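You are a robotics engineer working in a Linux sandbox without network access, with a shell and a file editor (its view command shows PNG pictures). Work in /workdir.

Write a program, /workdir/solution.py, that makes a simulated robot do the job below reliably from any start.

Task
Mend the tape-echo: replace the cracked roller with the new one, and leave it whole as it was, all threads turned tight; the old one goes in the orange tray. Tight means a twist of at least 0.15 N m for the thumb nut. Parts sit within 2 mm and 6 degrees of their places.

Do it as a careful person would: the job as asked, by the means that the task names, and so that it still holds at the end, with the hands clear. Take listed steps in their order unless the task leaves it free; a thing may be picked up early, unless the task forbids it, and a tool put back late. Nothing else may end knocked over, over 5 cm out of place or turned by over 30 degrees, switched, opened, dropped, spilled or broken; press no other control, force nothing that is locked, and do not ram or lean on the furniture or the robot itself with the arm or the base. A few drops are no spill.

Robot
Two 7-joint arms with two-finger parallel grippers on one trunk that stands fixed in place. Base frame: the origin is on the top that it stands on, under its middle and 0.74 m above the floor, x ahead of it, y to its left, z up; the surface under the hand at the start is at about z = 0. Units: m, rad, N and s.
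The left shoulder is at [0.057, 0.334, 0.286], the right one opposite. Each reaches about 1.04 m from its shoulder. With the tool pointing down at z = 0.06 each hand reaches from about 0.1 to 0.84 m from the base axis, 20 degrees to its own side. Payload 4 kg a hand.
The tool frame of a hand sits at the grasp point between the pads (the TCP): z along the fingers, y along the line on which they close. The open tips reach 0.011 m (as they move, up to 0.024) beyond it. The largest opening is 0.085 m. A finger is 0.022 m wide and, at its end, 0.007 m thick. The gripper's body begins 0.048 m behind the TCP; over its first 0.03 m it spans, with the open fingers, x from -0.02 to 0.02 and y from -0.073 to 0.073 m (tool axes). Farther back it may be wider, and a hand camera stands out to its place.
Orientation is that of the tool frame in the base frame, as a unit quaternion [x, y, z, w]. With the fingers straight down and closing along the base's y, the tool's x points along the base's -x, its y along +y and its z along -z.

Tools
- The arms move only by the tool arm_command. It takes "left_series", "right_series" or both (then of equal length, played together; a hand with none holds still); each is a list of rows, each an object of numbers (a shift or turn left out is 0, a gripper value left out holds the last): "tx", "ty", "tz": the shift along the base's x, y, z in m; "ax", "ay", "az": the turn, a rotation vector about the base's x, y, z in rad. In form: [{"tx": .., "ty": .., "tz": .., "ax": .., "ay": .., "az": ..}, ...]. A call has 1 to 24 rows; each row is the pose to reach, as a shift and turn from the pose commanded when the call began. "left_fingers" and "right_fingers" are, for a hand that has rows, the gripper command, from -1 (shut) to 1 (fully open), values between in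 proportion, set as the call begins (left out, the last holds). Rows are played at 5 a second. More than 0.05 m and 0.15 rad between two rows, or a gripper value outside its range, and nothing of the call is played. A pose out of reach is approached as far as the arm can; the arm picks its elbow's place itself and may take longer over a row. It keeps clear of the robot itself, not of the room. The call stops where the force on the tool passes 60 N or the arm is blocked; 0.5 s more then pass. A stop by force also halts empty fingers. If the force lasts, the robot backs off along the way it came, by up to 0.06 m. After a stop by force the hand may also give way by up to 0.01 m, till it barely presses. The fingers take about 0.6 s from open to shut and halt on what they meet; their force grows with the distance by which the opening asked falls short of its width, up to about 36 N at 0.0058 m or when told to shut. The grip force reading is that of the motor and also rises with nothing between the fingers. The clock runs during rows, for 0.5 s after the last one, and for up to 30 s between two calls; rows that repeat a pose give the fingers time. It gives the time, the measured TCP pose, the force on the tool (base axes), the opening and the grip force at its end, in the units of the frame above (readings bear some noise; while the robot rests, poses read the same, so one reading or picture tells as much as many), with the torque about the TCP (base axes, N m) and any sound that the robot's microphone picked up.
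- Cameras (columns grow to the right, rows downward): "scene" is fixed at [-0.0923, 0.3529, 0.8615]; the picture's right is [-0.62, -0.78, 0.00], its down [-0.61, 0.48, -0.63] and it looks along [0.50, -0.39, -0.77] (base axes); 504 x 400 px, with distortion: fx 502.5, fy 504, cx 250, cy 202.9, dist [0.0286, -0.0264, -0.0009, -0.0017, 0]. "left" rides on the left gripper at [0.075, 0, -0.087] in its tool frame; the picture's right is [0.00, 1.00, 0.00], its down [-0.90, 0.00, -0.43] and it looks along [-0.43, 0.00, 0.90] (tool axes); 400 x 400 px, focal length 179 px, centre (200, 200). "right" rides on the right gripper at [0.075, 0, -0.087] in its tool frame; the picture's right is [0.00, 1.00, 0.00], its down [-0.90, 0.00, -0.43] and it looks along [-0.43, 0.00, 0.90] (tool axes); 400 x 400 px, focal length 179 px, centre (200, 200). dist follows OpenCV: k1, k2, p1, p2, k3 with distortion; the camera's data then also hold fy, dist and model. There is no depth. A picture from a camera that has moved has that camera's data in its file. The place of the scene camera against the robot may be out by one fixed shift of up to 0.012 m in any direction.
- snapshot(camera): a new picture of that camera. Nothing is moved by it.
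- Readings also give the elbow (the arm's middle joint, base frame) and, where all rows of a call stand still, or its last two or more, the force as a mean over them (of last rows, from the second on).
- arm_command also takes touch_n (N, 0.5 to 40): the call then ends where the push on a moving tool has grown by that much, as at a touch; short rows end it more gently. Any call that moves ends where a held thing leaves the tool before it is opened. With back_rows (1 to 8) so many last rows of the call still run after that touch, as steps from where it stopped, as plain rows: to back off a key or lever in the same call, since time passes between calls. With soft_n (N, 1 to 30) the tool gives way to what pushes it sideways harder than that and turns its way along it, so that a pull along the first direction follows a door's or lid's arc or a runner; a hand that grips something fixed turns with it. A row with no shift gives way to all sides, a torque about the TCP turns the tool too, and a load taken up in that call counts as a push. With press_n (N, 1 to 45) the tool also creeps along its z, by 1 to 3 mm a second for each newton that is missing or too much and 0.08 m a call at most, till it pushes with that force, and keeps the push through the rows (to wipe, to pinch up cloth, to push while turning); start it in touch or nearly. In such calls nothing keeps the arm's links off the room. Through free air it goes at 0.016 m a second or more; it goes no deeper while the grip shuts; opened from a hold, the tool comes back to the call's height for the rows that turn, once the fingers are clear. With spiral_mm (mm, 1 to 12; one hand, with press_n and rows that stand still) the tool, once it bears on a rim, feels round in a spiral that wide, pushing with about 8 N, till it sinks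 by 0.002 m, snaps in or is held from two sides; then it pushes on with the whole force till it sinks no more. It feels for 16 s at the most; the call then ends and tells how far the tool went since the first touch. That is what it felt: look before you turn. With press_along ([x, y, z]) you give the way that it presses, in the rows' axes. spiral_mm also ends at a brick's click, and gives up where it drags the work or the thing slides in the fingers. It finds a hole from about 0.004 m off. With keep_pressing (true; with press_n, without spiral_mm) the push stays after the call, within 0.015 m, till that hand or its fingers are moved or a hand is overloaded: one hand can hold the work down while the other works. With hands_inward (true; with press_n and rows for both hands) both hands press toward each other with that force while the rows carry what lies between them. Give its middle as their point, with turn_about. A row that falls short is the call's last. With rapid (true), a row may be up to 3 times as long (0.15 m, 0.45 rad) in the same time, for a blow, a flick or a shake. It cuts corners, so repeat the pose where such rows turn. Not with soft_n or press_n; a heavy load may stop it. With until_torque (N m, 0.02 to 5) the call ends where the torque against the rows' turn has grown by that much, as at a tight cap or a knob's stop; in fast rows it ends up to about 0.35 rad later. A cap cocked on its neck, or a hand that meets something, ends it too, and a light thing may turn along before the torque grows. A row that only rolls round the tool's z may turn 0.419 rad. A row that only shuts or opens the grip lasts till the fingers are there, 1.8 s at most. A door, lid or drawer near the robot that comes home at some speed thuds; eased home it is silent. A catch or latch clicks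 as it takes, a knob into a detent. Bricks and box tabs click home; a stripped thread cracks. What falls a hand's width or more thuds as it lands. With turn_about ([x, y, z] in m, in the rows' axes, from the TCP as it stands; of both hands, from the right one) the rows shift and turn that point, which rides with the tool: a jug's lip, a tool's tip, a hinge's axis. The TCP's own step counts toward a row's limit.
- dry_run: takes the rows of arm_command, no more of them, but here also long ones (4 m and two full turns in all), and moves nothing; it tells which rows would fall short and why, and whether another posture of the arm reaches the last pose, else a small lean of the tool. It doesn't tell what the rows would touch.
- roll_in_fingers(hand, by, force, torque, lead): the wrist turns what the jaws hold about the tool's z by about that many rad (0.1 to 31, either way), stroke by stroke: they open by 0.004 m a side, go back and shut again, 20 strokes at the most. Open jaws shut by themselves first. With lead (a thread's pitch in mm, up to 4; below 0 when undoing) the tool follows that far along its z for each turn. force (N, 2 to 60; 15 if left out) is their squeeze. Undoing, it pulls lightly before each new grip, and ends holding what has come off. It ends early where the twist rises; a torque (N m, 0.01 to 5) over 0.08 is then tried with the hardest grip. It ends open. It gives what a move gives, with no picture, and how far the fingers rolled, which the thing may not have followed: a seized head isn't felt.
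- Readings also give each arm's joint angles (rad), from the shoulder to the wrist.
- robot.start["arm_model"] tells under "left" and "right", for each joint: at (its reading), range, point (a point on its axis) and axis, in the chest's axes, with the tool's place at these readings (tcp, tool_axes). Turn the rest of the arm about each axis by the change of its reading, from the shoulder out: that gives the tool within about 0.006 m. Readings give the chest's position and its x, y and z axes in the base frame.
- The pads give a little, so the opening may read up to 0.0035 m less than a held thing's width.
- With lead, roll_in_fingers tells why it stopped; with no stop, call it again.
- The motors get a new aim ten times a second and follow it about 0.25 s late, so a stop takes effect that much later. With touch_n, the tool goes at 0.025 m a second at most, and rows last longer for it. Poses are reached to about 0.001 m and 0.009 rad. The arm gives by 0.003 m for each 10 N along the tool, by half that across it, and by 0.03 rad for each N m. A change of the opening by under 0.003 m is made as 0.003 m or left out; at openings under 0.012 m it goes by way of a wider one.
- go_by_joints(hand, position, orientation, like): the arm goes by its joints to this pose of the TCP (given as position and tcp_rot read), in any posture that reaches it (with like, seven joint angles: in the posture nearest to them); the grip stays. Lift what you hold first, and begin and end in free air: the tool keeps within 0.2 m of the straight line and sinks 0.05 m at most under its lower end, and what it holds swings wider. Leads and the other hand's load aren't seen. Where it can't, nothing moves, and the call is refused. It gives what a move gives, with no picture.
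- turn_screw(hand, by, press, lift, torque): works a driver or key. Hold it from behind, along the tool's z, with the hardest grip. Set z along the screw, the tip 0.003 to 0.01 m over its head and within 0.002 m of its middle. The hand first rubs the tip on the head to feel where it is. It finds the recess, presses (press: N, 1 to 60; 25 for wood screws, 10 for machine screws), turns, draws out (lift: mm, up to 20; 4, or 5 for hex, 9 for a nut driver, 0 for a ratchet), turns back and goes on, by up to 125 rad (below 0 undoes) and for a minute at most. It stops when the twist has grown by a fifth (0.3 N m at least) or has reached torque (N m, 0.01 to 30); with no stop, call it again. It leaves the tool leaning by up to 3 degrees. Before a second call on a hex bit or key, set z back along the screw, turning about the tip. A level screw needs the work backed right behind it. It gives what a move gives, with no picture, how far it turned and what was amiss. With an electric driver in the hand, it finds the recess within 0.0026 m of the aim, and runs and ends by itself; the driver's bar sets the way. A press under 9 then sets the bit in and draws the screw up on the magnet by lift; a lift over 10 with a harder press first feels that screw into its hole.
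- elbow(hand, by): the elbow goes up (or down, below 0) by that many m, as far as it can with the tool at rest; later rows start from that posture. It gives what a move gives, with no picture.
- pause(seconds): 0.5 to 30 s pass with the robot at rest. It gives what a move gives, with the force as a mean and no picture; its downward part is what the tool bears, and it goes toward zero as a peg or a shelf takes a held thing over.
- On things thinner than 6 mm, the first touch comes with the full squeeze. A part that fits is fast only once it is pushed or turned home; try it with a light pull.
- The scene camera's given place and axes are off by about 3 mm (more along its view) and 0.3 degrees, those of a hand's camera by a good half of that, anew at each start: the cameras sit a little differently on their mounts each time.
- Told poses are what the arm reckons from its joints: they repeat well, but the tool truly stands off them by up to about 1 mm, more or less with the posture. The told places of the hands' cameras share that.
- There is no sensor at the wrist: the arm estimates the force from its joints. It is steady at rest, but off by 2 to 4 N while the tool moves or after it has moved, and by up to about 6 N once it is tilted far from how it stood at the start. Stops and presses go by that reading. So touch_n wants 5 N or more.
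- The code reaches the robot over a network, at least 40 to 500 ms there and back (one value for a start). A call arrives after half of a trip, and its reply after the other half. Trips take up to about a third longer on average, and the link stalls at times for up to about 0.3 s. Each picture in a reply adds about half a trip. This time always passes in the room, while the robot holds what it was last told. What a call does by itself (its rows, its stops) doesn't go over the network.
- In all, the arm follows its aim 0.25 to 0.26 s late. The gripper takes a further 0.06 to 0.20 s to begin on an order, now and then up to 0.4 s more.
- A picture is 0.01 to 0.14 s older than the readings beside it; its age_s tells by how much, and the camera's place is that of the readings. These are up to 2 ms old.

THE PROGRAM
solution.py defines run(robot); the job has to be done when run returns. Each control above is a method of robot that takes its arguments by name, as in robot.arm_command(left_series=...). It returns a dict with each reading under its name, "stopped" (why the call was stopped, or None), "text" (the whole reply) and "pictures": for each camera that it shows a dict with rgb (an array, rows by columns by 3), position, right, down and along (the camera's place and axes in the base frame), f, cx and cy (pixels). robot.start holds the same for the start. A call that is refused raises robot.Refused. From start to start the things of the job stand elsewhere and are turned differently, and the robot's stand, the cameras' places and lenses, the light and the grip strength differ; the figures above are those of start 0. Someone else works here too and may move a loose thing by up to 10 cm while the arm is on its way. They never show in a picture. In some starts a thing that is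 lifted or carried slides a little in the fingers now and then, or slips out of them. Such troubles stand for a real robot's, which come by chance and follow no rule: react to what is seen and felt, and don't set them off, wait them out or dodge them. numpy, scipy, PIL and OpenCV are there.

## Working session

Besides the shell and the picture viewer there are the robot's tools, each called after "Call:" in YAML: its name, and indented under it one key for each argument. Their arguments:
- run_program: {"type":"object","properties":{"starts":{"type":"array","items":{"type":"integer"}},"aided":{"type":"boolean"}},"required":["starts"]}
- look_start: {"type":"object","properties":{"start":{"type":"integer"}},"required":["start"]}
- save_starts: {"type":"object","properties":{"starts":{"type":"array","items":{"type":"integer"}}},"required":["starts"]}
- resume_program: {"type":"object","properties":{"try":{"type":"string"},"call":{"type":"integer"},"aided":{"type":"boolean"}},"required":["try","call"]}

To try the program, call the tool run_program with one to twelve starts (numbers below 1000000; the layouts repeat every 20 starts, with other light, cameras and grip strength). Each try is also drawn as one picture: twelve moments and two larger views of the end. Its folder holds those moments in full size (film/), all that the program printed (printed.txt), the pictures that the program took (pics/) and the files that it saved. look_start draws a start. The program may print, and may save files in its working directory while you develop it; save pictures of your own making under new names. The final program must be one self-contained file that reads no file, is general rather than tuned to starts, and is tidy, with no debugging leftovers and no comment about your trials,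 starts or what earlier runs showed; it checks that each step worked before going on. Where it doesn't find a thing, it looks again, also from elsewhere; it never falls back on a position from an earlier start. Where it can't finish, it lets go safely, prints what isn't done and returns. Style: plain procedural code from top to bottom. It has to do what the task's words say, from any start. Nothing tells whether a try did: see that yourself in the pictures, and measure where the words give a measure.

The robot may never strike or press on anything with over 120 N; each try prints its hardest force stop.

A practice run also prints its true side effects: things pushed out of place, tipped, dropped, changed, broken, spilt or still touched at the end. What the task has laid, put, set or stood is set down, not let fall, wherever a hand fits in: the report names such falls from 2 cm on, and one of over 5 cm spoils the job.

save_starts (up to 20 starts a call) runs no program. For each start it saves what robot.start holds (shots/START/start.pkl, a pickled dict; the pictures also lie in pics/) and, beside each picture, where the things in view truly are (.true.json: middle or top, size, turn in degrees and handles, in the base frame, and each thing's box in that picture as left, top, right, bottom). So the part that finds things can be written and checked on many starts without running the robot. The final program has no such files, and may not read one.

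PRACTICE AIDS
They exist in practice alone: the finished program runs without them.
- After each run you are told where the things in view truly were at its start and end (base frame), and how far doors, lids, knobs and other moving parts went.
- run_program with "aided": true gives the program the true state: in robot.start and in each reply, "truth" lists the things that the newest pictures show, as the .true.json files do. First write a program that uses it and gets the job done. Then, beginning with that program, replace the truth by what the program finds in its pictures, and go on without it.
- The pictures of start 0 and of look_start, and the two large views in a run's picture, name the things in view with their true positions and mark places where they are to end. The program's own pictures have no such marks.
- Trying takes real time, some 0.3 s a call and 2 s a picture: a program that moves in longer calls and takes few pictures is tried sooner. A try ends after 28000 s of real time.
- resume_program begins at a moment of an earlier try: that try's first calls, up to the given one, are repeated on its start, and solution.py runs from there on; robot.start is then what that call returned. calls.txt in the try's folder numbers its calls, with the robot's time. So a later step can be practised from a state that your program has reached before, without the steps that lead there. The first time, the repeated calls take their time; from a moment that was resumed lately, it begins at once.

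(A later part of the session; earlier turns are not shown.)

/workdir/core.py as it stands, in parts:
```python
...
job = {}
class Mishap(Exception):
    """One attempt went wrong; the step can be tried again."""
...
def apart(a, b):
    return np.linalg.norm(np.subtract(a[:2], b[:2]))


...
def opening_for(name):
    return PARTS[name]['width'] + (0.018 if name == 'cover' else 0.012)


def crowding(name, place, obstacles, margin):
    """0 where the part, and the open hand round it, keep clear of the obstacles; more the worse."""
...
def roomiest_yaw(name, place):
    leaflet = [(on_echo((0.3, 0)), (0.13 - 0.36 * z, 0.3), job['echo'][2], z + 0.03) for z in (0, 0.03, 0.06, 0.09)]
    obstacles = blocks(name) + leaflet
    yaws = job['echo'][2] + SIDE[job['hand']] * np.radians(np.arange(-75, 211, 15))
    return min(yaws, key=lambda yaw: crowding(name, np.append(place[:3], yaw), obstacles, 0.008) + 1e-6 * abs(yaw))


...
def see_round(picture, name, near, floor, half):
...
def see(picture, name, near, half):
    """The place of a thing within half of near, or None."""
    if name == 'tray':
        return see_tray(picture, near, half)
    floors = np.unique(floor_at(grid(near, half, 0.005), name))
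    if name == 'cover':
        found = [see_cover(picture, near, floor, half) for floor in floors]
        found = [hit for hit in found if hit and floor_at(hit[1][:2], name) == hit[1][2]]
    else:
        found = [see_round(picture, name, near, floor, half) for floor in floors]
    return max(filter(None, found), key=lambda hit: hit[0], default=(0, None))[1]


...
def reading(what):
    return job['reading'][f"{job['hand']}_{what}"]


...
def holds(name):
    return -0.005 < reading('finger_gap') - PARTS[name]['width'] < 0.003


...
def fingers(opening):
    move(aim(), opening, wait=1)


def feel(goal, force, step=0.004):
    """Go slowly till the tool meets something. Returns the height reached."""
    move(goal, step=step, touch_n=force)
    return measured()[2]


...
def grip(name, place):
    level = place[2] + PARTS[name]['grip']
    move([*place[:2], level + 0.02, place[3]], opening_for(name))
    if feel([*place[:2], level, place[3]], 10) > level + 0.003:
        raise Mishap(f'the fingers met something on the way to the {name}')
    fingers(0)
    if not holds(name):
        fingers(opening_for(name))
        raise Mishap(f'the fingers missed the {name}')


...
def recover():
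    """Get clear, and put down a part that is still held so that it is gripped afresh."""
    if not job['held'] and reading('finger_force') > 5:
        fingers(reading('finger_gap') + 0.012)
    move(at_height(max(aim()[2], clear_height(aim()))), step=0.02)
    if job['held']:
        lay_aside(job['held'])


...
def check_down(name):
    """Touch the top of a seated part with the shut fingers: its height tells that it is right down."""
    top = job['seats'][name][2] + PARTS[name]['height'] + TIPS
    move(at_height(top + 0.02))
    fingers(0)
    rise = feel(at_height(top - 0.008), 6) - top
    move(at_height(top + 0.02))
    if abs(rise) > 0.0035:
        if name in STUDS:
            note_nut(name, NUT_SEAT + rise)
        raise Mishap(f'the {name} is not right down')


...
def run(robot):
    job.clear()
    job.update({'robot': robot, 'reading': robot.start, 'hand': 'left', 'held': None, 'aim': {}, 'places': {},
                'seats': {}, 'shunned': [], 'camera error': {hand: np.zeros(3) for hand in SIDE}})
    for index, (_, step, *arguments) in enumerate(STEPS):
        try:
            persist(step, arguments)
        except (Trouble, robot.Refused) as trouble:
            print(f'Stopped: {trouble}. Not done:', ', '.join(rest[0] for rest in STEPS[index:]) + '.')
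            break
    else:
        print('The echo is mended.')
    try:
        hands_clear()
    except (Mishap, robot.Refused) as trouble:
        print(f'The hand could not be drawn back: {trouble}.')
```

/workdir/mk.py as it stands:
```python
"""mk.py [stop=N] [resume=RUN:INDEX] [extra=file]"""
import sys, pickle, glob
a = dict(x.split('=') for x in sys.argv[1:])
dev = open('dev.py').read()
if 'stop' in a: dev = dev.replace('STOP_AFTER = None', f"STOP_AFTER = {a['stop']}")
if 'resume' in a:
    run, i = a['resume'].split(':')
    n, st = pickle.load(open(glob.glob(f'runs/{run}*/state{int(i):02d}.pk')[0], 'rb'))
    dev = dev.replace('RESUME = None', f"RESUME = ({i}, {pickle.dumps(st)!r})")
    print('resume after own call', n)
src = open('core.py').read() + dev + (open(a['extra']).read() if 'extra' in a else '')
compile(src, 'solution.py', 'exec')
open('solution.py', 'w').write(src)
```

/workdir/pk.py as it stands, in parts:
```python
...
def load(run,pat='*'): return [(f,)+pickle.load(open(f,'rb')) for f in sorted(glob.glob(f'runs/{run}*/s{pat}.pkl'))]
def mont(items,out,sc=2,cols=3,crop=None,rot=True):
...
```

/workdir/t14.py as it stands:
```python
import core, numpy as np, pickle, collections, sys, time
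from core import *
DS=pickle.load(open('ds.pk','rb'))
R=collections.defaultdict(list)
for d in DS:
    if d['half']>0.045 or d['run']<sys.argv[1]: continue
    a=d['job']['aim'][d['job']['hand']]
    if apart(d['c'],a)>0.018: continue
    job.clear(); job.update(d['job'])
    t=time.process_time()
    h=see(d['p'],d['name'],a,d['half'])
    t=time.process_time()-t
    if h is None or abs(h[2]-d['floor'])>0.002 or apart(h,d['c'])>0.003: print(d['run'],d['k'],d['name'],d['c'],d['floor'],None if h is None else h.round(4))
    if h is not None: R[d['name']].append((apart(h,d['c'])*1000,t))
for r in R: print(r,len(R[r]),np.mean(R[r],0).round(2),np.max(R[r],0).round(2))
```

```bash
cd /workdir && head -20 runs/014_start76/log.txt | cut -c1-200; python3 - <<'EOF'
import pk
L=pk.load('014_start76/../014_start76')
pk.mont([(f[-8:],p['rgb']) for f,p,T,st in L[:2]],'v/a.png',sc=1.6,cols=2)
EOF
```

```text
=== 0 spread the arms (after call 0)
1 [1.3|959] arm_ l n3 [0.3294, 0.1702, 0.3201] y=0.2 l=0.5 F=[-0.1, -0.4, -0.8] g=0.0851 ff=0.1 {'left_fingers': 1.0} 
2 [2.7|960] arm_ r n3 [0.3297, -0.1698, 0.3195] y=0.0 l=0.3 F=[2.2, 1.7, 2.8] g=0.0851 ff=0.1 {'right_fingers': 1.0} 
=== 1 find the echo (after call 2)
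3 [3.8|961] arm_ l n1 [0.3303, 0.1701, 0.3201] y=-0.3 l=0.3 F=[0.3, -0.9, -1.2] g=0.0851 ff=0.0  
5 [5.3|963] arm_ r n1 [0.3303, -0.1697, 0.3197] y=0.0 l=0.1 F=[2.6, 1.9, 2.3] g=0.0851 ff=0.1  
   SEE s002 tray half=0.265 -> None [] err=None true=([0.42, -0.255, 0.021], 0) 0.0s
   SEE s002 tray half=0.265 -> [0.4196, -0.2531, 0.009, 0.0039] [] err=[-0.4, 1.9] true=([0.42, -0.255, 0.021], 0) 0.0s
   SEE s002 new roller half=0.265 -> None [None, None, None, None] err=None true=([0.47, 0.164, 0.015], 0) 4.3s
   SEE s002 new roller half=0.265 -> None [None, None, None, None, None] err=None true=([0.47, 0.164, 0.015], 0) 5.3s
7 [19.4|999] arm_ l n1 [0.3302, 0.1701, 0.3201] y=-0.1 l=0.2 F=[-0.2, -0.1, -1.5] g=0.0851 ff=0.0  
8 [20.9|1002] arm_ l n2 [0.36, 0.2501, 0.3406] y=-0.1 l=0.2 F=[-1.3, -1.0, -1.2] g=0.0851 ff=0.0  
9 [23.4|1004] arm_ l n7 [0.3793, 0.5206, 0.3603] y=63.1 l=0.2 F=[-0.7, 1.3, -0.4] g=0.0851 ff=0.1 {'rapid': True} 
=== 2 measure the echo (after call 9)
10 [27.2|1009] arm_ r n8 [0.3157, -0.0285, 0.161] y=-180.0 l=0.2 F=[2.2, 1.3, 0.8] g=0.0851 ff=0.0 {'rapid': True, 'right_fingers': 1.0} 
12 [29.7|1014] arm_ r n4 [0.3145, -0.0292, 0.1603] y=-89.3 l=0.2 F=[1.2, -0.9, 0.5] g=0.0851 ff=0.0 {'rapid': True, 'right_fingers': 1.0} 
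14 [32.4|1018] arm_ r n4 [0.3143, -0.0294, 0.1599] y=0.3 l=0.4 F=[2.5, 0.6, 1.2] g=0.0851 ff=0.1 {'rapid': True, 'right_fingers': 1.0} 
=== 3 take the left nut off (after call 15)
16 [37.6|1028] arm_ r n2 [0.3128, 0.0518, 0.1567] y=-0.5 l=0.4 F=[2.6, -1.4, 0.1] g=0.0395 ff=0.0 {'right_fingers': -0.07} 
   SEE s006 left nut half=0.018 -> [0.3118, 0.0518, 0.098, 0.0] [None, 0.6] err=[-1.2, -0.2] true=([0.313, 0.052, 0.105], 0) 0.1s
```

View /workdir/v/a.png

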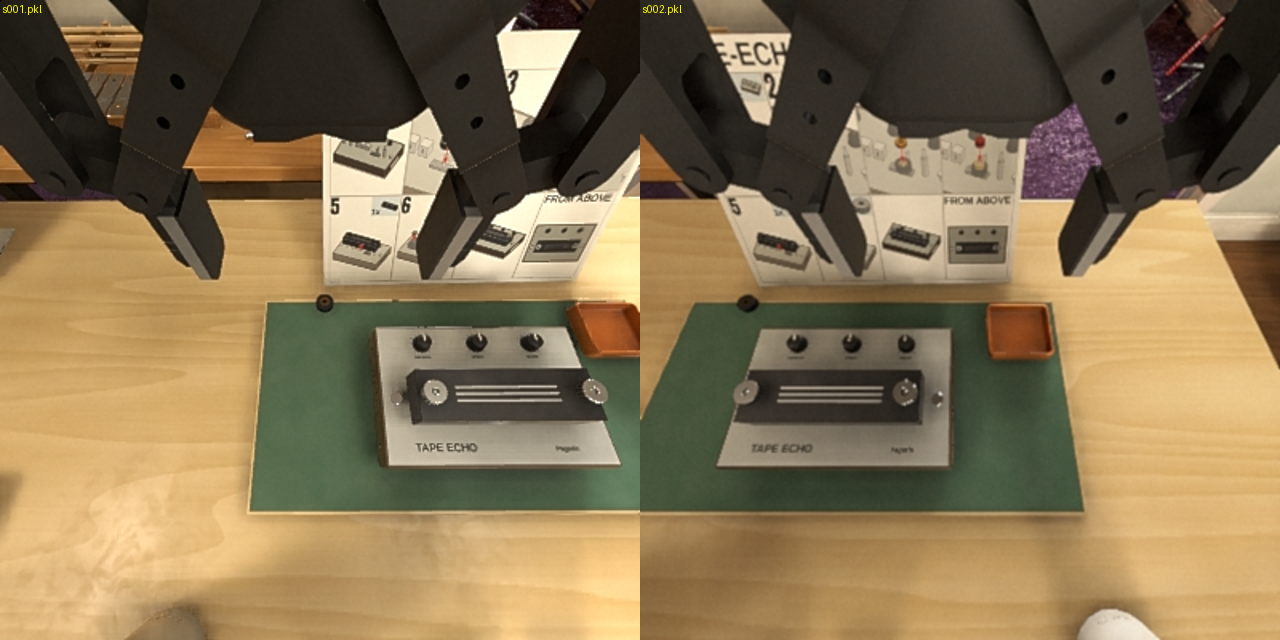

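```bash
cd /workdir && python3 - <<'EOF'
s = open('core.py').read()
def rep(a, b, n=1):
    global s
    assert s.count(a) == n, (a, s.count(a))
    s = s.replace(a, b)
rep('''        found = [see_round(picture, name, near, floor, half) for floor in floors]
    return max(filter(None, found), key=lambda hit: hit[0], default=(0, None))[1]
''', '''        found = [hit for floor in floors if (hit := see_round(picture, name, near, floor, half))]
    if found:
        # A thing also fits, nearly as well, a little farther off on a floor below its own.
        score, place = max(found, key=lambda hit: hit[0])
        rivals = [hit[1] for hit in found if hit[0] > 0.7 * score and apart(hit[1], place) < 0.03]
        return max(rivals, key=lambda rival: rival[2])
''')
rep("    if abs(rise) > 0.0035:", "    if abs(rise) > 0.0025:")
rep('''    return min(yaws, key=lambda yaw: crowding(name, np.append(place[:3], yaw), obstacles, 0.008) + 1e-6 * abs(yaw))
''', '''    costs = [crowding(name, np.append(place[:3], yaw), obstacles, 0.008) + 1e-6 * abs(yaw) for yaw in yaws]
    for failed in job['failed grips']:
        if apart(failed, place) < 0.02:
            costs += 1e-4 * np.cos(yaws - failed[3]) ** 4
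    return yaws[np.argmin(costs)]
''')
rep('''    if feel([*place[:2], level, place[3]], 10) > level + 0.003:
        raise Mishap(f'the fingers met something on the way to the {name}')
    fingers(0)
    if not holds(name):
        fingers(opening_for(name))
        raise Mishap(f'the fingers missed the {name}')
''', '''    down = feel([*place[:2], level, place[3]], 10) < level + 0.003
    if down:
        fingers(0)
    if not (down and holds(name)):
        job['failed grips'].append(place)
        raise Mishap(f'the fingers missed the {name}' if down else f'the fingers met something over the {name}')
''')
rep("'seats': {}, 'shunned': [], 'camera error'", "'seats': {}, 'shunned': [], 'failed grips': [],\n                'camera error'")
rep('''    if not job['held'] and reading('finger_force') > 5:
        fingers(reading('finger_gap') + 0.012)
''', '''    if not job['held'] and reading('finger_force') > 5:
        fingers(reading('finger_gap') + 0.012)
''')
open('core.py', 'w').write(s)
EOF
grep -n "costs" core.py; python3 mk.py && for k in 0 1; do python3 mock2.py $k 2>&1 | tail -4; done; python3 ds.py; python3 t14.py 012
```

```text
160:    costs = [crowding(name, np.append(place[:3], yaw), obstacles, 0.008) + 1e-6 * abs(yaw) for yaw in yaws]
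163:            costs += 1e-4 * np.cos(yaws - failed[3]) ** 4
164:    return yaws[np.argmin(costs)]
The echo is mended.
calls 312 clock 494.499999999999
The echo is mended.
calls 312 clock 491.899999999999
536
012_start20 24 new roller [0.372 0.189 0.015] 0.009 [0.3683 0.1837 0.009  0.    ]
012_start22 41 cover [0.264 0.12  0.087] 0.059 [0.2638 0.123  0.06   1.5613]
012_start22 42 cover [0.264 0.12  0.087] 0.059 [0.264  0.1231 0.06   1.562 ]
012_start22 43 cover [0.264 0.12  0.087] 0.059 [0.2639 0.124  0.06   1.5612]
012_start22 44 cover [0.264 0.12  0.087] 0.059 [0.2636 0.1235 0.06   1.5617]
012_start22 47 left nut [0.239 0.19  0.104] 0.096 [0.2377 0.1899 0.098  0.    ]
012_start22 48 left nut [0.239 0.19  0.104] 0.096 [0.2378 0.1901 0.098  0.    ]
013_start45 21 tray [ 0.37  -0.205  0.021] 0.009 [ 0.374  -0.2048  0.009   0.0071]
013_start48 24 new roller [0.409 0.078 0.015] 0.009 [0.4094 0.0721 0.009  0.    ]
left nut 61 [1.09 0.1 ] [2.54 0.21]
right nut 67 [1.04 0.08] [2.41 0.09]
cover 96 [0.81 0.93] [3.97 1.69]
cap 72 [0.85 0.07] [2.28 0.11]
spacer 92 [1.02 0.06] [2.85 0.07]
old roller 48 [0.75 0.07] [1.72 0.1 ]
tray 32 [1.11 0.  ] [3.96 0.  ]
new roller 50 [1.04 0.07] [6.48 0.1 ]
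```

```bash
cd /workdir && python3 - <<'EOF'
s = open('core.py').read()
a="    costs = [crowding(name, np.append(place[:3], yaw), obstacles, 0.008) + 1e-6 * abs(yaw) for yaw in yaws]\n"
assert a in s
s=s.replace(a,"    costs = 1e-6 * np.abs(yaws) + [crowding(name, np.append(place[:3], yaw), obstacles, 0.008) for yaw in yaws]\n")
open('core.py', 'w').write(s)
EOF
python3 mk.py && python3 mock2.py 0 | tail -2
```

```text
The echo is mended.
calls 312 clock 494.499999999999
```

Call:
run_program:
  starts: [64,66,67,70,72,73,74,75,78,79,80,82]
  aided: true

```text
start 64: the program ran to its end; ended at 697 s after 317 calls; force stops 0; side effects: none; picture: runs/015_start64/film.png
truly, at the start (base frame, m): new roller middle [0.462, 0.171, 0.015], turned 36.0 degrees; head cover middle [0.313, 0.07, 0.079], turned -90.0 degrees; thumb nut middle [0.313, 0.152, 0.105], turned -90.0 degrees; thumb nut middle [0.313, -0.012, 0.105], turned -90.0 degrees; orange tray top [0.42, -0.155, 0.013], turned -90.0 degrees; echo repeats knob middle [0.384, 0.14, 0.067], turned to 0.0 degrees (shut -135.0, open 135.0); echo speed knob middle [0.384, 0.07, 0.067], turned to 0.0 degrees (shut -135.0, open 135.0); echo blend knob middle [0.384, 0.0, 0.067], turned to 0.0 degrees (shut -135.0, open 135.0); leaflet middle [0.597, 0.04, 0.133], turned -89.0 degrees; tape echo middle [0.325, 0.07, 0.06], turned -90.0 degrees; scrap tray middle [0.42, -0.155, 0.021], turned -90.0 degrees; green parts board middle [0.335, 0.07, 0.005], turned -90.0 degrees; drum tension gauge middle [0.86, 0.26, 0.112], turned -90.0 degrees; drum key middle [0.829, 0.399, 0.066], turned -70.0 degrees
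truly, at the end (base frame, m): head cover middle [0.313, 0.069, 0.079], turned -89.0 degrees; thumb nut middle [0.312, 0.152, 0.105], turned -24.0 degrees; thumb nut middle [0.313, -0.012, 0.105], turned -21.0 degrees; cracked roller middle [0.42, -0.155, 0.019], turned -67.0 degrees; orange tray top [0.421, -0.156, 0.013], turned -90.0 degrees; echo blend knob middle [0.384, 0.0, 0.067], turned to 0.0 degrees (shut -135.0, open 135.0); echo speed knob middle [0.384, 0.07, 0.067], turned to 0.0 degrees (shut -135.0, open 135.0); tape echo middle [0.325, 0.07, 0.06], turned -90.0 degrees; echo repeats knob middle [0.383, 0.14, 0.067], turned to 0.0 degrees (shut -135.0, open 135.0); green parts board middle [0.335, 0.07, 0.005], turned -90.0 degrees; scrap tray middle [0.421, -0.156, 0.021], turned -90.0 degrees; leaflet middle [0.597, 0.04, 0.133], turned -89.0 degrees
truly, parts that move: echo repeats knob turns from -135 (shut) to 135 (open) degrees: 0 at the start, 0 to 0 on the way, 0 at the end; echo speed knob turns from -135 (shut) to 135 (open) degrees: 0 at the start, 0 to 0 on the way, 0 at the end; echo blend knob turns from -135 (shut) to 135 (open) degrees: 0 at the start, 0 to 0 on the way, 0 at the end
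The echo is mended.
calls 317 clock 696.7

start 66: the program ran to its end; ended at 721 s after 313 calls; force stops 0; side effects: none; picture: runs/015_start66/film.png
truly, at the start (base frame, m): new roller middle [0.449, 0.188, 0.015], turned 109.0 degrees; head cover middle [0.313, 0.07, 0.079], turned -90.0 degrees; thumb nut middle [0.313, 0.152, 0.105], turned -90.0 degrees; thumb nut middle [0.313, -0.012, 0.105], turned -90.0 degrees; orange tray top [0.42, -0.155, 0.013], turned -90.0 degrees; echo blend knob middle [0.384, 0.0, 0.067], turned to 0.0 degrees (shut -135.0, open 135.0); echo speed knob middle [0.384, 0.07, 0.067], turned to 0.0 degrees (shut -135.0, open 135.0); echo repeats knob middle [0.384, 0.14, 0.067], turned to 0.0 degrees (shut -135.0, open 135.0); tape echo middle [0.325, 0.07, 0.06], turned -90.0 degrees; scrap tray middle [0.42, -0.155, 0.021], turned -90.0 degrees; leaflet middle [0.603, 0.031, 0.133], turned -87.0 degrees; green parts board middle [0.335, 0.07, 0.005], turned -90.0 degrees; drum tension gauge middle [0.86, 0.26, 0.112], turned -90.0 degrees
truly, at the end (base frame, m): head cover middle [0.312, 0.069, 0.079], turned -90.0 degrees; thumb nut middle [0.312, 0.152, 0.105], turned -30.0 degrees; thumb nut middle [0.312, -0.012, 0.105], turned -35.0 degrees; cracked roller middle [0.421, -0.155, 0.019], turned -63.0 degrees; echo blend knob middle [0.383, 0.0, 0.067], turned to 0.0 degrees (shut -135.0, open 135.0); echo speed knob middle [0.383, 0.07, 0.067], turned to 0.0 degrees (shut -135.0, open 135.0); tape echo middle [0.324, 0.07, 0.06], turned -90.0 degrees; echo repeats knob middle [0.383, 0.14, 0.067], turned to 0.0 degrees (shut -135.0, open 135.0); green parts board middle [0.335,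 0.07, 0.005], turned -90.0 degrees; scrap tray middle [0.42, -0.156, 0.021], turned -90.0 degrees; leaflet middle [0.603, 0.031, 0.133], turned -87.0 degrees
truly, parts that move: echo blend knob turns from -135 (shut) to 135 (open) degrees: 0 at the start, 0 to 0 on the way, 0 at the end; echo speed knob turns from -135 (shut) to 135 (open) degrees: 0 at the start, 0 to 0 on the way, 0 at the end; echo repeats knob turns from -135 (shut) to 135 (open) degrees: 0 at the start, 0 to 0 on the way, 0 at the end
The echo is mended.
calls 313 clock 720.6

start 67: the program ran to its end; ended at 642 s after 316 calls; force stops 0; side effects: none; picture: runs/015_start67/film.png
truly, at the start (base frame, m): new roller middle [0.442, 0.121, 0.015], turned -23.0 degrees; head cover middle [0.313, 0.07, 0.079], turned -90.0 degrees; thumb nut middle [0.313, 0.152, 0.105], turned -90.0 degrees; thumb nut middle [0.313, -0.012, 0.105], turned -90.0 degrees; orange tray top [0.42, -0.155, 0.013], turned -90.0 degrees; echo repeats knob middle [0.384, 0.14, 0.067], turned to 0.0 degrees (shut -135.0, open 135.0); echo blend knob middle [0.384, 0.0, 0.067], turned to 0.0 degrees (shut -135.0, open 135.0); echo speed knob middle [0.384, 0.07, 0.067], turned to 0.0 degrees (shut -135.0, open 135.0); tape echo middle [0.325, 0.07, 0.06], turned -90.0 degrees; scrap tray middle [0.42, -0.155, 0.021], turned -90.0 degrees; green parts board middle [0.335, 0.07, 0.005], turned -90.0 degrees; leaflet middle [0.606, 0.029, 0.133], turned -88.0 degrees
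truly, at the end (base frame, m): head cover middle [0.312, 0.071, 0.079], turned -90.0 degrees; thumb nut middle [0.311, 0.152, 0.105], turned -48.0 degrees; thumb nut middle [0.312, -0.012, 0.105], turned -29.0 degrees; cracked roller middle [0.423, -0.154, 0.019], turned -63.0 degrees; orange tray top [0.42, -0.155, 0.013], turned -90.0 degrees; echo blend knob middle [0.383, 0.001, 0.067], turned to -0.0 degrees (shut -135.0, open 135.0); echo speed knob middle [0.383, 0.071, 0.067], turned to -0.0 degrees (shut -135.0, open 135.0); tape echo middle [0.324, 0.07, 0.06], turned -90.0 degrees; echo repeats knob middle [0.382, 0.141, 0.067], turned to -0.0 degrees (shut -135.0, open 135.0); green parts board middle [0.335, 0.07, 0.005], turned -90.0 degrees; scrap tray middle [0.42, -0.155, 0.021], turned -90.0 degrees; leaflet middle [0.606, 0.029, 0.133], turned -88.0 degrees
truly, parts that move: echo repeats knob turns from -135 (shut) to 135 (open) degrees: 0 at the start, 0 to 0 on the way, -0 at the end; echo blend knob turns from -135 (shut) to 135 (open) degrees: 0 at the start, 0 to 0 on the way, -0 at the end; echo speed knob turns from -135 (shut) to 135 (open) degrees: 0 at the start, 0 to 0 on the way, -0 at the end
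The echo is mended.
calls 316 clock 641.8

start 70: the program ran to its end; ended at 774 s after 353 calls; force stops 0; side effects: none; picture: runs/015_start70/film.png
truly, at the start (base frame, m): new roller middle [0.447, 0.125, 0.015], turned 146.0 degrees; head cover middle [0.313, 0.07, 0.079], turned -90.0 degrees; thumb nut middle [0.313, 0.152, 0.105], turned -90.0 degrees; thumb nut middle [0.313, -0.012, 0.105], turned -90.0 degrees; orange tray top [0.42, -0.155, 0.013], turned -90.0 degrees; echo blend knob middle [0.384, 0.0, 0.067], turned to 0.0 degrees (shut -135.0, open 135.0); echo repeats knob middle [0.384, 0.14, 0.067], turned to 0.0 degrees (shut -135.0, open 135.0); echo speed knob middle [0.384, 0.07, 0.067], turned to 0.0 degrees (shut -135.0, open 135.0); tape echo middle [0.325, 0.07, 0.06], turned -90.0 degrees; scrap tray middle [0.42, -0.155, 0.021], turned -90.0 degrees; leaflet middle [0.615, 0.036, 0.133], turned -91.0 degrees; green parts board middle [0.335, 0.07, 0.005], turned -90.0 degrees
truly, at the end (base frame, m): head cover middle [0.313, 0.07, 0.079], turned -90.0 degrees; thumb nut middle [0.312, 0.152, 0.105], turned -45.0 degrees; thumb nut middle [0.313, -0.012, 0.105], turned -106.0 degrees; cracked roller middle [0.419, -0.157, 0.019], turned -27.0 degrees; orange tray top [0.42, -0.156, 0.013], turned -90.0 degrees; echo blend knob middle [0.383, 0.0, 0.067], turned to -0.0 degrees (shut -135.0, open 135.0); echo speed knob middle [0.383, 0.07, 0.067], turned to -0.0 degrees (shut -135.0, open 135.0); tape echo middle [0.324, 0.07, 0.06], turned -90.0 degrees; echo repeats knob middle [0.383, 0.14, 0.067], turned to -0.0 degrees (shut -135.0, open 135.0); green parts board middle [0.335, 0.069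, 0.005], turned -90.0 degrees; scrap tray middle [0.42, -0.156, 0.021], turned -90.0 degrees; leaflet middle [0.615, 0.036, 0.133], turned -91.0 degrees
truly, parts that move: echo blend knob turns from -135 (shut) to 135 (open) degrees: 0 at the start, 0 to 0 on the way, -0 at the end; echo repeats knob turns from -135 (shut) to 135 (open) degrees: 0 at the start, 0 to 0 on the way, -0 at the end; echo speed knob turns from -135 (shut) to 135 (open) degrees: 0 at the start, 0 to 0 on the way, -0 at the end
Mishap: the old roller slipped out of the fingers.
Mishap: the cap did not snap home.
The echo is mended.
calls 353 clock 774.0

start 72: the program ran to its end; ended at 712 s after 339 calls; force stops 0; side effects: none; picture: runs/015_start72/film.png
truly, at the start (base frame, m): new roller middle [0.42, 0.232, 0.015], turned -36.0 degrees; head cover middle [0.313, 0.07, 0.079], turned -90.0 degrees; thumb nut middle [0.313, 0.152, 0.105], turned -90.0 degrees; thumb nut middle [0.313, -0.012, 0.105], turned -90.0 degrees; orange tray top [0.42, -0.155, 0.013], turned -90.0 degrees; echo blend knob middle [0.384, 0.0, 0.067], turned to 0.0 degrees (shut -135.0, open 135.0); echo repeats knob middle [0.384, 0.14, 0.067], turned to 0.0 degrees (shut -135.0, open 135.0); scrap tray middle [0.42, -0.155, 0.021], turned -90.0 degrees; echo speed knob middle [0.384, 0.07, 0.067], turned to 0.0 degrees (shut -135.0, open 135.0); leaflet middle [0.607, 0.072, 0.133], turned -92.0 degrees; tape echo middle [0.325, 0.07, 0.06], turned -90.0 degrees; green parts board middle [0.335, 0.07, 0.005], turned -90.0 degrees
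truly, at the end (base frame, m): head cover middle [0.312, 0.07, 0.079], turned -90.0 degrees; thumb nut middle [0.312, 0.152, 0.105], turned -30.0 degrees; thumb nut middle [0.312, -0.012, 0.105], turned -47.0 degrees; cracked roller middle [0.421, -0.156, 0.019], turned -63.0 degrees; echo blend knob middle [0.383, 0.0, 0.067], turned to 0.0 degrees (shut -135.0, open 135.0); echo speed knob middle [0.383, 0.07, 0.067], turned to 0.0 degrees (shut -135.0, open 135.0); tape echo middle [0.324, 0.07, 0.06], turned -90.0 degrees; echo repeats knob middle [0.383, 0.14, 0.067], turned to 0.0 degrees (shut -135.0, open 135.0); green parts board middle [0.335, 0.07, 0.005], turned -90.0 degrees; scrap tray middle [0.42, -0.155, 0.021], turned -90.0 degrees; leaflet middle [0.607, 0.072, 0.133], turned -92.0 degrees
truly, parts that move: echo blend knob turns from -135 (shut) to 135 (open) degrees: 0 at the start, 0 to 0 on the way, 0 at the end; echo repeats knob turns from -135 (shut) to 135 (open) degrees: 0 at the start, 0 to 0 on the way, 0 at the end; echo speed knob turns from -135 (shut) to 135 (open) degrees: 0 at the start, 0 to 0 on the way, 0 at the end
Mishap: the cover slipped out of the fingers.
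The echo is mended.
calls 339 clock 712.1

start 73: the program ran to its end; ended at 649 s after 315 calls; force stops 0; side effects: none; picture: runs/015_start73/film.png
truly, at the start (base frame, m): new roller middle [0.419, 0.155, 0.015], turned -47.0 degrees; head cover middle [0.263, 0.02, 0.079], turned -90.0 degrees; thumb nut middle [0.263, 0.102, 0.105], turned -90.0 degrees; thumb nut middle [0.263, -0.062, 0.105], turned -90.0 degrees; orange tray top [0.37, -0.205, 0.013], turned -90.0 degrees; echo blend knob middle [0.334, -0.05, 0.067], turned to 0.0 degrees (shut -135.0, open 135.0); leaflet middle [0.557, -0.003, 0.133], turned -89.0 degrees; echo speed knob middle [0.334, 0.02, 0.067], turned to 0.0 degrees (shut -135.0, open 135.0); scrap tray middle [0.37, -0.205, 0.021], turned -90.0 degrees; echo repeats knob middle [0.334, 0.09, 0.067], turned to 0.0 degrees (shut -135.0, open 135.0); tape echo middle [0.275, 0.02, 0.06], turned -90.0 degrees; green parts board middle [0.285, 0.02, 0.005], turned -90.0 degrees
truly, at the end (base frame, m): head cover middle [0.263, 0.019, 0.079], turned -90.0 degrees; thumb nut middle [0.263, 0.102, 0.105], turned -37.0 degrees; thumb nut middle [0.263, -0.062, 0.105], turned -39.0 degrees; cracked roller middle [0.377, -0.206, 0.019], turned -63.0 degrees; orange tray top [0.37, -0.206, 0.013], turned -90.0 degrees; echo blend knob middle [0.334, -0.05, 0.067], turned to 0.0 degrees (shut -135.0, open 135.0); echo speed knob middle [0.334, 0.02, 0.067], turned to 0.0 degrees (shut -135.0, open 135.0); tape echo middle [0.275, 0.02, 0.06], turned -90.0 degrees; green parts board middle [0.285, 0.02, 0.005], turned -90.0 degrees; scrap tray middle [0.37, -0.206, 0.021], turned -90.0 degrees;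 leaflet middle [0.557, -0.003, 0.133], turned -89.0 degrees
truly, parts that move: echo blend knob turns from -135 (shut) to 135 (open) degrees: 0 at the start, 0 to 0 on the way, 0 at the end; echo speed knob turns from -135 (shut) to 135 (open) degrees: 0 at the start, 0 to 0 on the way, 0 at the end; echo repeats knob turns from -135 (shut) to 135 (open) degrees: 0 at the start, 0 to 0 on the way, 0 at the end
The echo is mended.
calls 315 clock 649.1

start 74: the program ran to its end; ended at 637 s after 319 calls; force stops 0; side effects: none; picture: runs/015_start74/film.png
truly, at the start (base frame, m): new roller middle [0.443, 0.119, 0.015], turned 93.0 degrees; head cover middle [0.313, 0.07, 0.079], turned -90.0 degrees; thumb nut middle [0.313, 0.152, 0.105], turned -90.0 degrees; thumb nut middle [0.313, -0.012, 0.105], turned -90.0 degrees; orange tray top [0.42, -0.155, 0.013], turned -90.0 degrees; echo blend knob middle [0.384, 0.0, 0.067], turned to 0.0 degrees (shut -135.0, open 135.0); scrap tray middle [0.42, -0.155, 0.021], turned -90.0 degrees; echo repeats knob middle [0.384, 0.14, 0.067], turned to 0.0 degrees (shut -135.0, open 135.0); echo speed knob middle [0.384, 0.07, 0.067], turned to 0.0 degrees (shut -135.0, open 135.0); tape echo middle [0.325, 0.07, 0.06], turned -90.0 degrees; leaflet middle [0.611, 0.124, 0.133], turned -91.0 degrees; green parts board middle [0.335, 0.07, 0.005], turned -90.0 degrees
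truly, at the end (base frame, m): head cover middle [0.313, 0.07, 0.079], turned -90.0 degrees; thumb nut middle [0.312, 0.152, 0.105], turned -27.0 degrees; thumb nut middle [0.313, -0.012, 0.105], turned -28.0 degrees; cracked roller middle [0.42, -0.154, 0.019], turned -63.0 degrees; echo blend knob middle [0.384, 0.001, 0.067], turned to 0.0 degrees (shut -135.0, open 135.0); tape echo middle [0.325, 0.071, 0.06], turned -90.0 degrees; echo repeats knob middle [0.383, 0.141, 0.067], turned to 0.0 degrees (shut -135.0, open 135.0); green parts board middle [0.335, 0.07, 0.005], turned -90.0 degrees; scrap tray middle [0.42, -0.155, 0.021], turned -90.0 degrees; leaflet middle [0.611, 0.124, 0.133], turned -91.0 degrees
truly, parts that move: echo blend knob turns from -135 (shut) to 135 (open) degrees: 0 at the start, 0 to 0 on the way, 0 at the end; echo repeats knob turns from -135 (shut) to 135 (open) degrees: 0 at the start, 0 to 0 on the way, 0 at the end; echo speed knob turns from -135 (shut) to 135 (open) degrees: 0 at the start, 0 to 0 on the way, 0 at the end
The echo is mended.
calls 319 clock 637.4

start 75: the program ran to its end; ended at 669 s after 318 calls; force stops 0; side effects: none; picture: runs/015_start75/film.png
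truly, at the start (base frame, m): new roller middle [0.426, 0.215, 0.015], turned -46.0 degrees; head cover middle [0.263, 0.02, 0.079], turned -90.0 degrees; thumb nut middle [0.263, 0.102, 0.105], turned -90.0 degrees; thumb nut middle [0.263, -0.062, 0.105], turned -90.0 degrees; orange tray top [0.37, -0.205, 0.013], turned -90.0 degrees; echo blend knob middle [0.334, -0.05, 0.067], turned to 0.0 degrees (shut -135.0, open 135.0); echo speed knob middle [0.334, 0.02, 0.067], turned to 0.0 degrees (shut -135.0, open 135.0); echo repeats knob middle [0.334, 0.09, 0.067], turned to 0.0 degrees (shut -135.0, open 135.0); leaflet middle [0.555, 0.02, 0.133], turned -90.0 degrees; scrap tray middle [0.37, -0.205, 0.021], turned -90.0 degrees; tape echo middle [0.275, 0.02, 0.06], turned -90.0 degrees; green parts board middle [0.285, 0.02, 0.005], turned -90.0 degrees; drum key middle [0.779, 0.349, 0.066], turned -70.0 degrees; drum tension gauge middle [0.81, 0.21, 0.112], turned -90.0 degrees
truly, at the end (base frame, m): head cover middle [0.262, 0.02, 0.079], turned -90.0 degrees; thumb nut middle [0.263, 0.102, 0.105], turned -26.0 degrees; thumb nut middle [0.263, -0.062, 0.105], turned -28.0 degrees; echo blend knob middle [0.334, -0.049, 0.067], turned to -0.0 degrees (shut -135.0, open 135.0); echo speed knob middle [0.334, 0.021, 0.067], turned to -0.0 degrees (shut -135.0, open 135.0); tape echo middle [0.275, 0.02, 0.06], turned -90.0 degrees; echo repeats knob middle [0.334, 0.091, 0.067], turned to -0.0 degrees (shut -135.0, open 135.0); green parts board middle [0.285, 0.02, 0.005], turned -90.0 degrees; scrap tray middle [0.37, -0.205, 0.021], turned -90.0 degrees; leaflet middle [0.555, 0.02, 0.133], turned -90.0 degrees
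truly, parts that move: echo blend knob turns from -135 (shut) to 135 (open) degrees: 0 at the start, 0 to 0 on the way, -0 at the end; echo speed knob turns from -135 (shut) to 135 (open) degrees: 0 at the start, 0 to 0 on the way, -0 at the end; echo repeats knob turns from -135 (shut) to 135 (open) degrees: 0 at the start, 0 to 0 on the way, -0 at the end
The echo is mended.
calls 318 clock 669.2

start 78: the program ran to its end; ended at 629 s after 313 calls; force stops 0; side effects: none; picture: runs/015_start78/film.png
truly, at the start (base frame, m): new roller middle [0.372, 0.218, 0.015], turned -13.0 degrees; head cover middle [0.313, 0.02, 0.079], turned -90.0 degrees; thumb nut middle [0.313, 0.102, 0.105], turned -90.0 degrees; thumb nut middle [0.313, -0.062, 0.105], turned -90.0 degrees; orange tray top [0.42, -0.205, 0.013], turned -90.0 degrees; echo repeats knob middle [0.384, 0.09, 0.067], turned to 0.0 degrees (shut -135.0, open 135.0); echo blend knob middle [0.384, -0.05, 0.067], turned to 0.0 degrees (shut -135.0, open 135.0); echo speed knob middle [0.384, 0.02, 0.067], turned to 0.0 degrees (shut -135.0, open 135.0); tape echo middle [0.325, 0.02, 0.06], turned -90.0 degrees; scrap tray middle [0.42, -0.205, 0.021], turned -90.0 degrees; leaflet middle [0.61, -0.017, 0.133], turned -90.0 degrees; green parts board middle [0.335, 0.02, 0.005], turned -90.0 degrees
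truly, at the end (base frame, m): head cover middle [0.313, 0.02, 0.079], turned -90.0 degrees; thumb nut middle [0.312, 0.103, 0.105], turned -32.0 degrees; thumb nut middle [0.313, -0.061, 0.105], turned -36.0 degrees; cracked roller middle [0.419, -0.204, 0.019], turned -63.0 degrees; echo blend knob middle [0.384, -0.049, 0.067], turned to -0.0 degrees (shut -135.0, open 135.0); tape echo middle [0.324, 0.021, 0.06], turned -90.0 degrees; echo repeats knob middle [0.383, 0.091, 0.067], turned to -0.0 degrees (shut -135.0, open 135.0); green parts board middle [0.335, 0.02, 0.005], turned -90.0 degrees; scrap tray middle [0.42, -0.206, 0.021], turned -90.0 degrees; leaflet middle [0.61, -0.017, 0.133], turned -90.0 degrees
truly, parts that move: echo repeats knob turns from -135 (shut) to 135 (open) degrees: 0 at the start, 0 to 0 on the way, -0 at the end; echo blend knob turns from -135 (shut) to 135 (open) degrees: 0 at the start, 0 to 0 on the way, -0 at the end; echo speed knob turns from -135 (shut) to 135 (open) degrees: 0 at the start, 0 to 0 on the way, -0 at the end
The echo is mended.
calls 313 clock 629.0

start 79: the program ran to its end; ended at 683 s after 323 calls; force stops 0; side effects: none; picture: runs/015_start79/film.png
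truly, at the start (base frame, m): new roller middle [0.407, 0.22, 0.015], turned -170.0 degrees; head cover middle [0.313, 0.02, 0.079], turned -90.0 degrees; thumb nut middle [0.313, 0.102, 0.105], turned -90.0 degrees; thumb nut middle [0.313, -0.062, 0.105], turned -90.0 degrees; orange tray top [0.42, -0.205, 0.013], turned -90.0 degrees; echo repeats knob middle [0.384, 0.09, 0.067], turned to 0.0 degrees (shut -135.0, open 135.0); leaflet middle [0.609, 0.046, 0.133], turned -87.0 degrees; echo blend knob middle [0.384, -0.05, 0.067], turned to 0.0 degrees (shut -135.0, open 135.0); echo speed knob middle [0.384, 0.02, 0.067], turned to 0.0 degrees (shut -135.0, open 135.0); tape echo middle [0.325, 0.02, 0.06], turned -90.0 degrees; scrap tray middle [0.42, -0.205, 0.021], turned -90.0 degrees; green parts board middle [0.335, 0.02, 0.005], turned -90.0 degrees; drum key middle [0.829, 0.349, 0.066], turned -70.0 degrees
truly, at the end (base frame, m): head cover middle [0.313, 0.02, 0.079], turned -90.0 degrees; thumb nut middle [0.313, 0.103, 0.105], turned -44.0 degrees; thumb nut middle [0.313, -0.061, 0.105], turned -32.0 degrees; cracked roller middle [0.421, -0.205, 0.019], turned -63.0 degrees; echo blend knob middle [0.384, -0.049, 0.067], turned to 0.0 degrees (shut -135.0, open 135.0); echo speed knob middle [0.384, 0.021, 0.067], turned to 0.0 degrees (shut -135.0, open 135.0); tape echo middle [0.325, 0.021, 0.06], turned -90.0 degrees; echo repeats knob middle [0.384, 0.091, 0.067], turned to 0.0 degrees (shut -135.0, open 135.0); green parts board middle [0.335, 0.02, 0.005], turned -90.0 degrees; scrap tray middle [0.42, -0.205, 0.021], turned -90.0 degrees; leaflet middle [0.609, 0.046, 0.133], turned -87.0 degrees
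truly, parts that move: echo repeats knob turns from -135 (shut) to 135 (open) degrees: 0 at the start, 0 to 0 on the way, 0 at the end; echo blend knob turns from -135 (shut) to 135 (open) degrees: 0 at the start, 0 to 0 on the way, 0 at the end; echo speed knob turns from -135 (shut) to 135 (open) degrees: 0 at the start, 0 to 0 on the way, 0 at the end
The echo is mended.
calls 323 clock 682.4

start 80: the program ran to its end; ended at 620 s after 314 calls; force stops 0; side effects: none; picture: runs/015_start80/film.png
truly, at the start (base frame, m): new roller middle [0.368, 0.181, 0.015], turned -14.0 degrees; head cover middle [0.263, 0.02, 0.079], turned -90.0 degrees; thumb nut middle [0.263, 0.102, 0.105], turned -90.0 degrees; thumb nut middle [0.263, -0.062, 0.105], turned -90.0 degrees; orange tray top [0.37, -0.205, 0.013], turned -90.0 degrees; echo repeats knob middle [0.334, 0.09, 0.067], turned to 0.0 degrees (shut -135.0, open 135.0); leaflet middle [0.554, -0.048, 0.133], turned -88.0 degrees; echo speed knob middle [0.334, 0.02, 0.067], turned to 0.0 degrees (shut -135.0, open 135.0); scrap tray middle [0.37, -0.205, 0.021], turned -90.0 degrees; echo blend knob middle [0.334, -0.05, 0.067], turned to 0.0 degrees (shut -135.0, open 135.0); tape echo middle [0.275, 0.02, 0.06], turned -90.0 degrees; green parts board middle [0.285, 0.02, 0.005], turned -90.0 degrees; board wiper middle [0.8, -0.05, 0.075], turned -10.0 degrees; drum tension gauge middle [0.81, 0.21, 0.112], turned -90.0 degrees
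truly, at the end (base frame, m): head cover middle [0.262, 0.019, 0.079], turned -90.0 degrees; thumb nut middle [0.262, 0.102, 0.105], turned -36.0 degrees; thumb nut middle [0.262, -0.062, 0.105], turned -36.0 degrees; cracked roller middle [0.37, -0.204, 0.019], turned -63.0 degrees; orange tray top [0.37, -0.205, 0.013], turned -90.0 degrees; echo blend knob middle [0.333, -0.05, 0.067], turned to -0.0 degrees (shut -135.0, open 135.0); tape echo middle [0.274, 0.02, 0.06], turned -90.0 degrees; green parts board middle [0.285, 0.02, 0.005], turned -90.0 degrees; scrap tray middle [0.37, -0.205, 0.021], turned -90.0 degrees; leaflet middle [0.554, -0.048, 0.133], turned -88.0 degrees
truly, parts that move: echo repeats knob turns from -135 (shut) to 135 (open) degrees: 0 at the start, 0 to 0 on the way, -0 at the end; echo speed knob turns from -135 (shut) to 135 (open) degrees: 0 at the start, 0 to 0 on the way, -0 at the end; echo blend knob turns from -135 (shut) to 135 (open) degrees: 0 at the start, 0 to 0 on the way, -0 at the end
The echo is mended.
calls 314 clock 619.6

start 82: the program ran to its end; ended at 659 s after 320 calls; force stops 0; side effects: none; picture: runs/015_start82/film.png
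truly, at the start (base frame, m): new roller middle [0.397, 0.255, 0.015], turned 176.0 degrees; head cover middle [0.263, 0.12, 0.079], turned -90.0 degrees; thumb nut middle [0.263, 0.202, 0.105], turned -90.0 degrees; thumb nut middle [0.263, 0.038, 0.105], turned -90.0 degrees; orange tray top [0.37, -0.105, 0.013], turned -90.0 degrees; echo blend knob middle [0.334, 0.05, 0.067], turned to 0.0 degrees (shut -135.0, open 135.0); echo speed knob middle [0.334, 0.12, 0.067], turned to 0.0 degrees (shut -135.0, open 135.0); echo repeats knob middle [0.334, 0.19, 0.067], turned to 0.0 degrees (shut -135.0, open 135.0); leaflet middle [0.547, 0.132, 0.133], turned -90.0 degrees; tape echo middle [0.275, 0.12, 0.06], turned -90.0 degrees; scrap tray middle [0.37, -0.105, 0.021], turned -90.0 degrees; green parts board middle [0.285, 0.12, 0.005], turned -90.0 degrees
truly, at the end (base frame, m): head cover middle [0.263, 0.119, 0.079], turned -90.0 degrees; thumb nut middle [0.263, 0.202, 0.105], turned -36.0 degrees; thumb nut middle [0.262, 0.038, 0.105], turned -40.0 degrees; cracked roller middle [0.371, -0.105, 0.019], turned -63.0 degrees; orange tray top [0.37, -0.105, 0.013], turned -90.0 degrees; echo blend knob middle [0.334, 0.05, 0.067], turned to 0.0 degrees (shut -135.0, open 135.0); echo speed knob middle [0.334, 0.12, 0.067], turned to 0.0 degrees (shut -135.0, open 135.0); tape echo middle [0.275, 0.12, 0.06], turned -90.0 degrees; echo repeats knob middle [0.334, 0.19, 0.067], turned to 0.0 degrees (shut -135.0, open 135.0); green parts board middle [0.285, 0.12, 0.005], turned -90.0 degrees; scrap tray middle [0.37, -0.105, 0.021], turned -90.0 degrees; leaflet middle [0.547, 0.132, 0.133], turned -90.0 degrees
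truly, parts that move: echo blend knob turns from -135 (shut) to 135 (open) degrees: 0 at the start, 0 to 0 on the way, 0 at the end; echo speed knob turns from -135 (shut) to 135 (open) degrees: 0 at the start, 0 to 0 on the way, 0 at the end; echo repeats knob turns from -135 (shut) to 135 (open) degrees: 0 at the start, 0 to 0 on the way, 0 at the end
The echo is mended.
calls 320 clock 659.2
```

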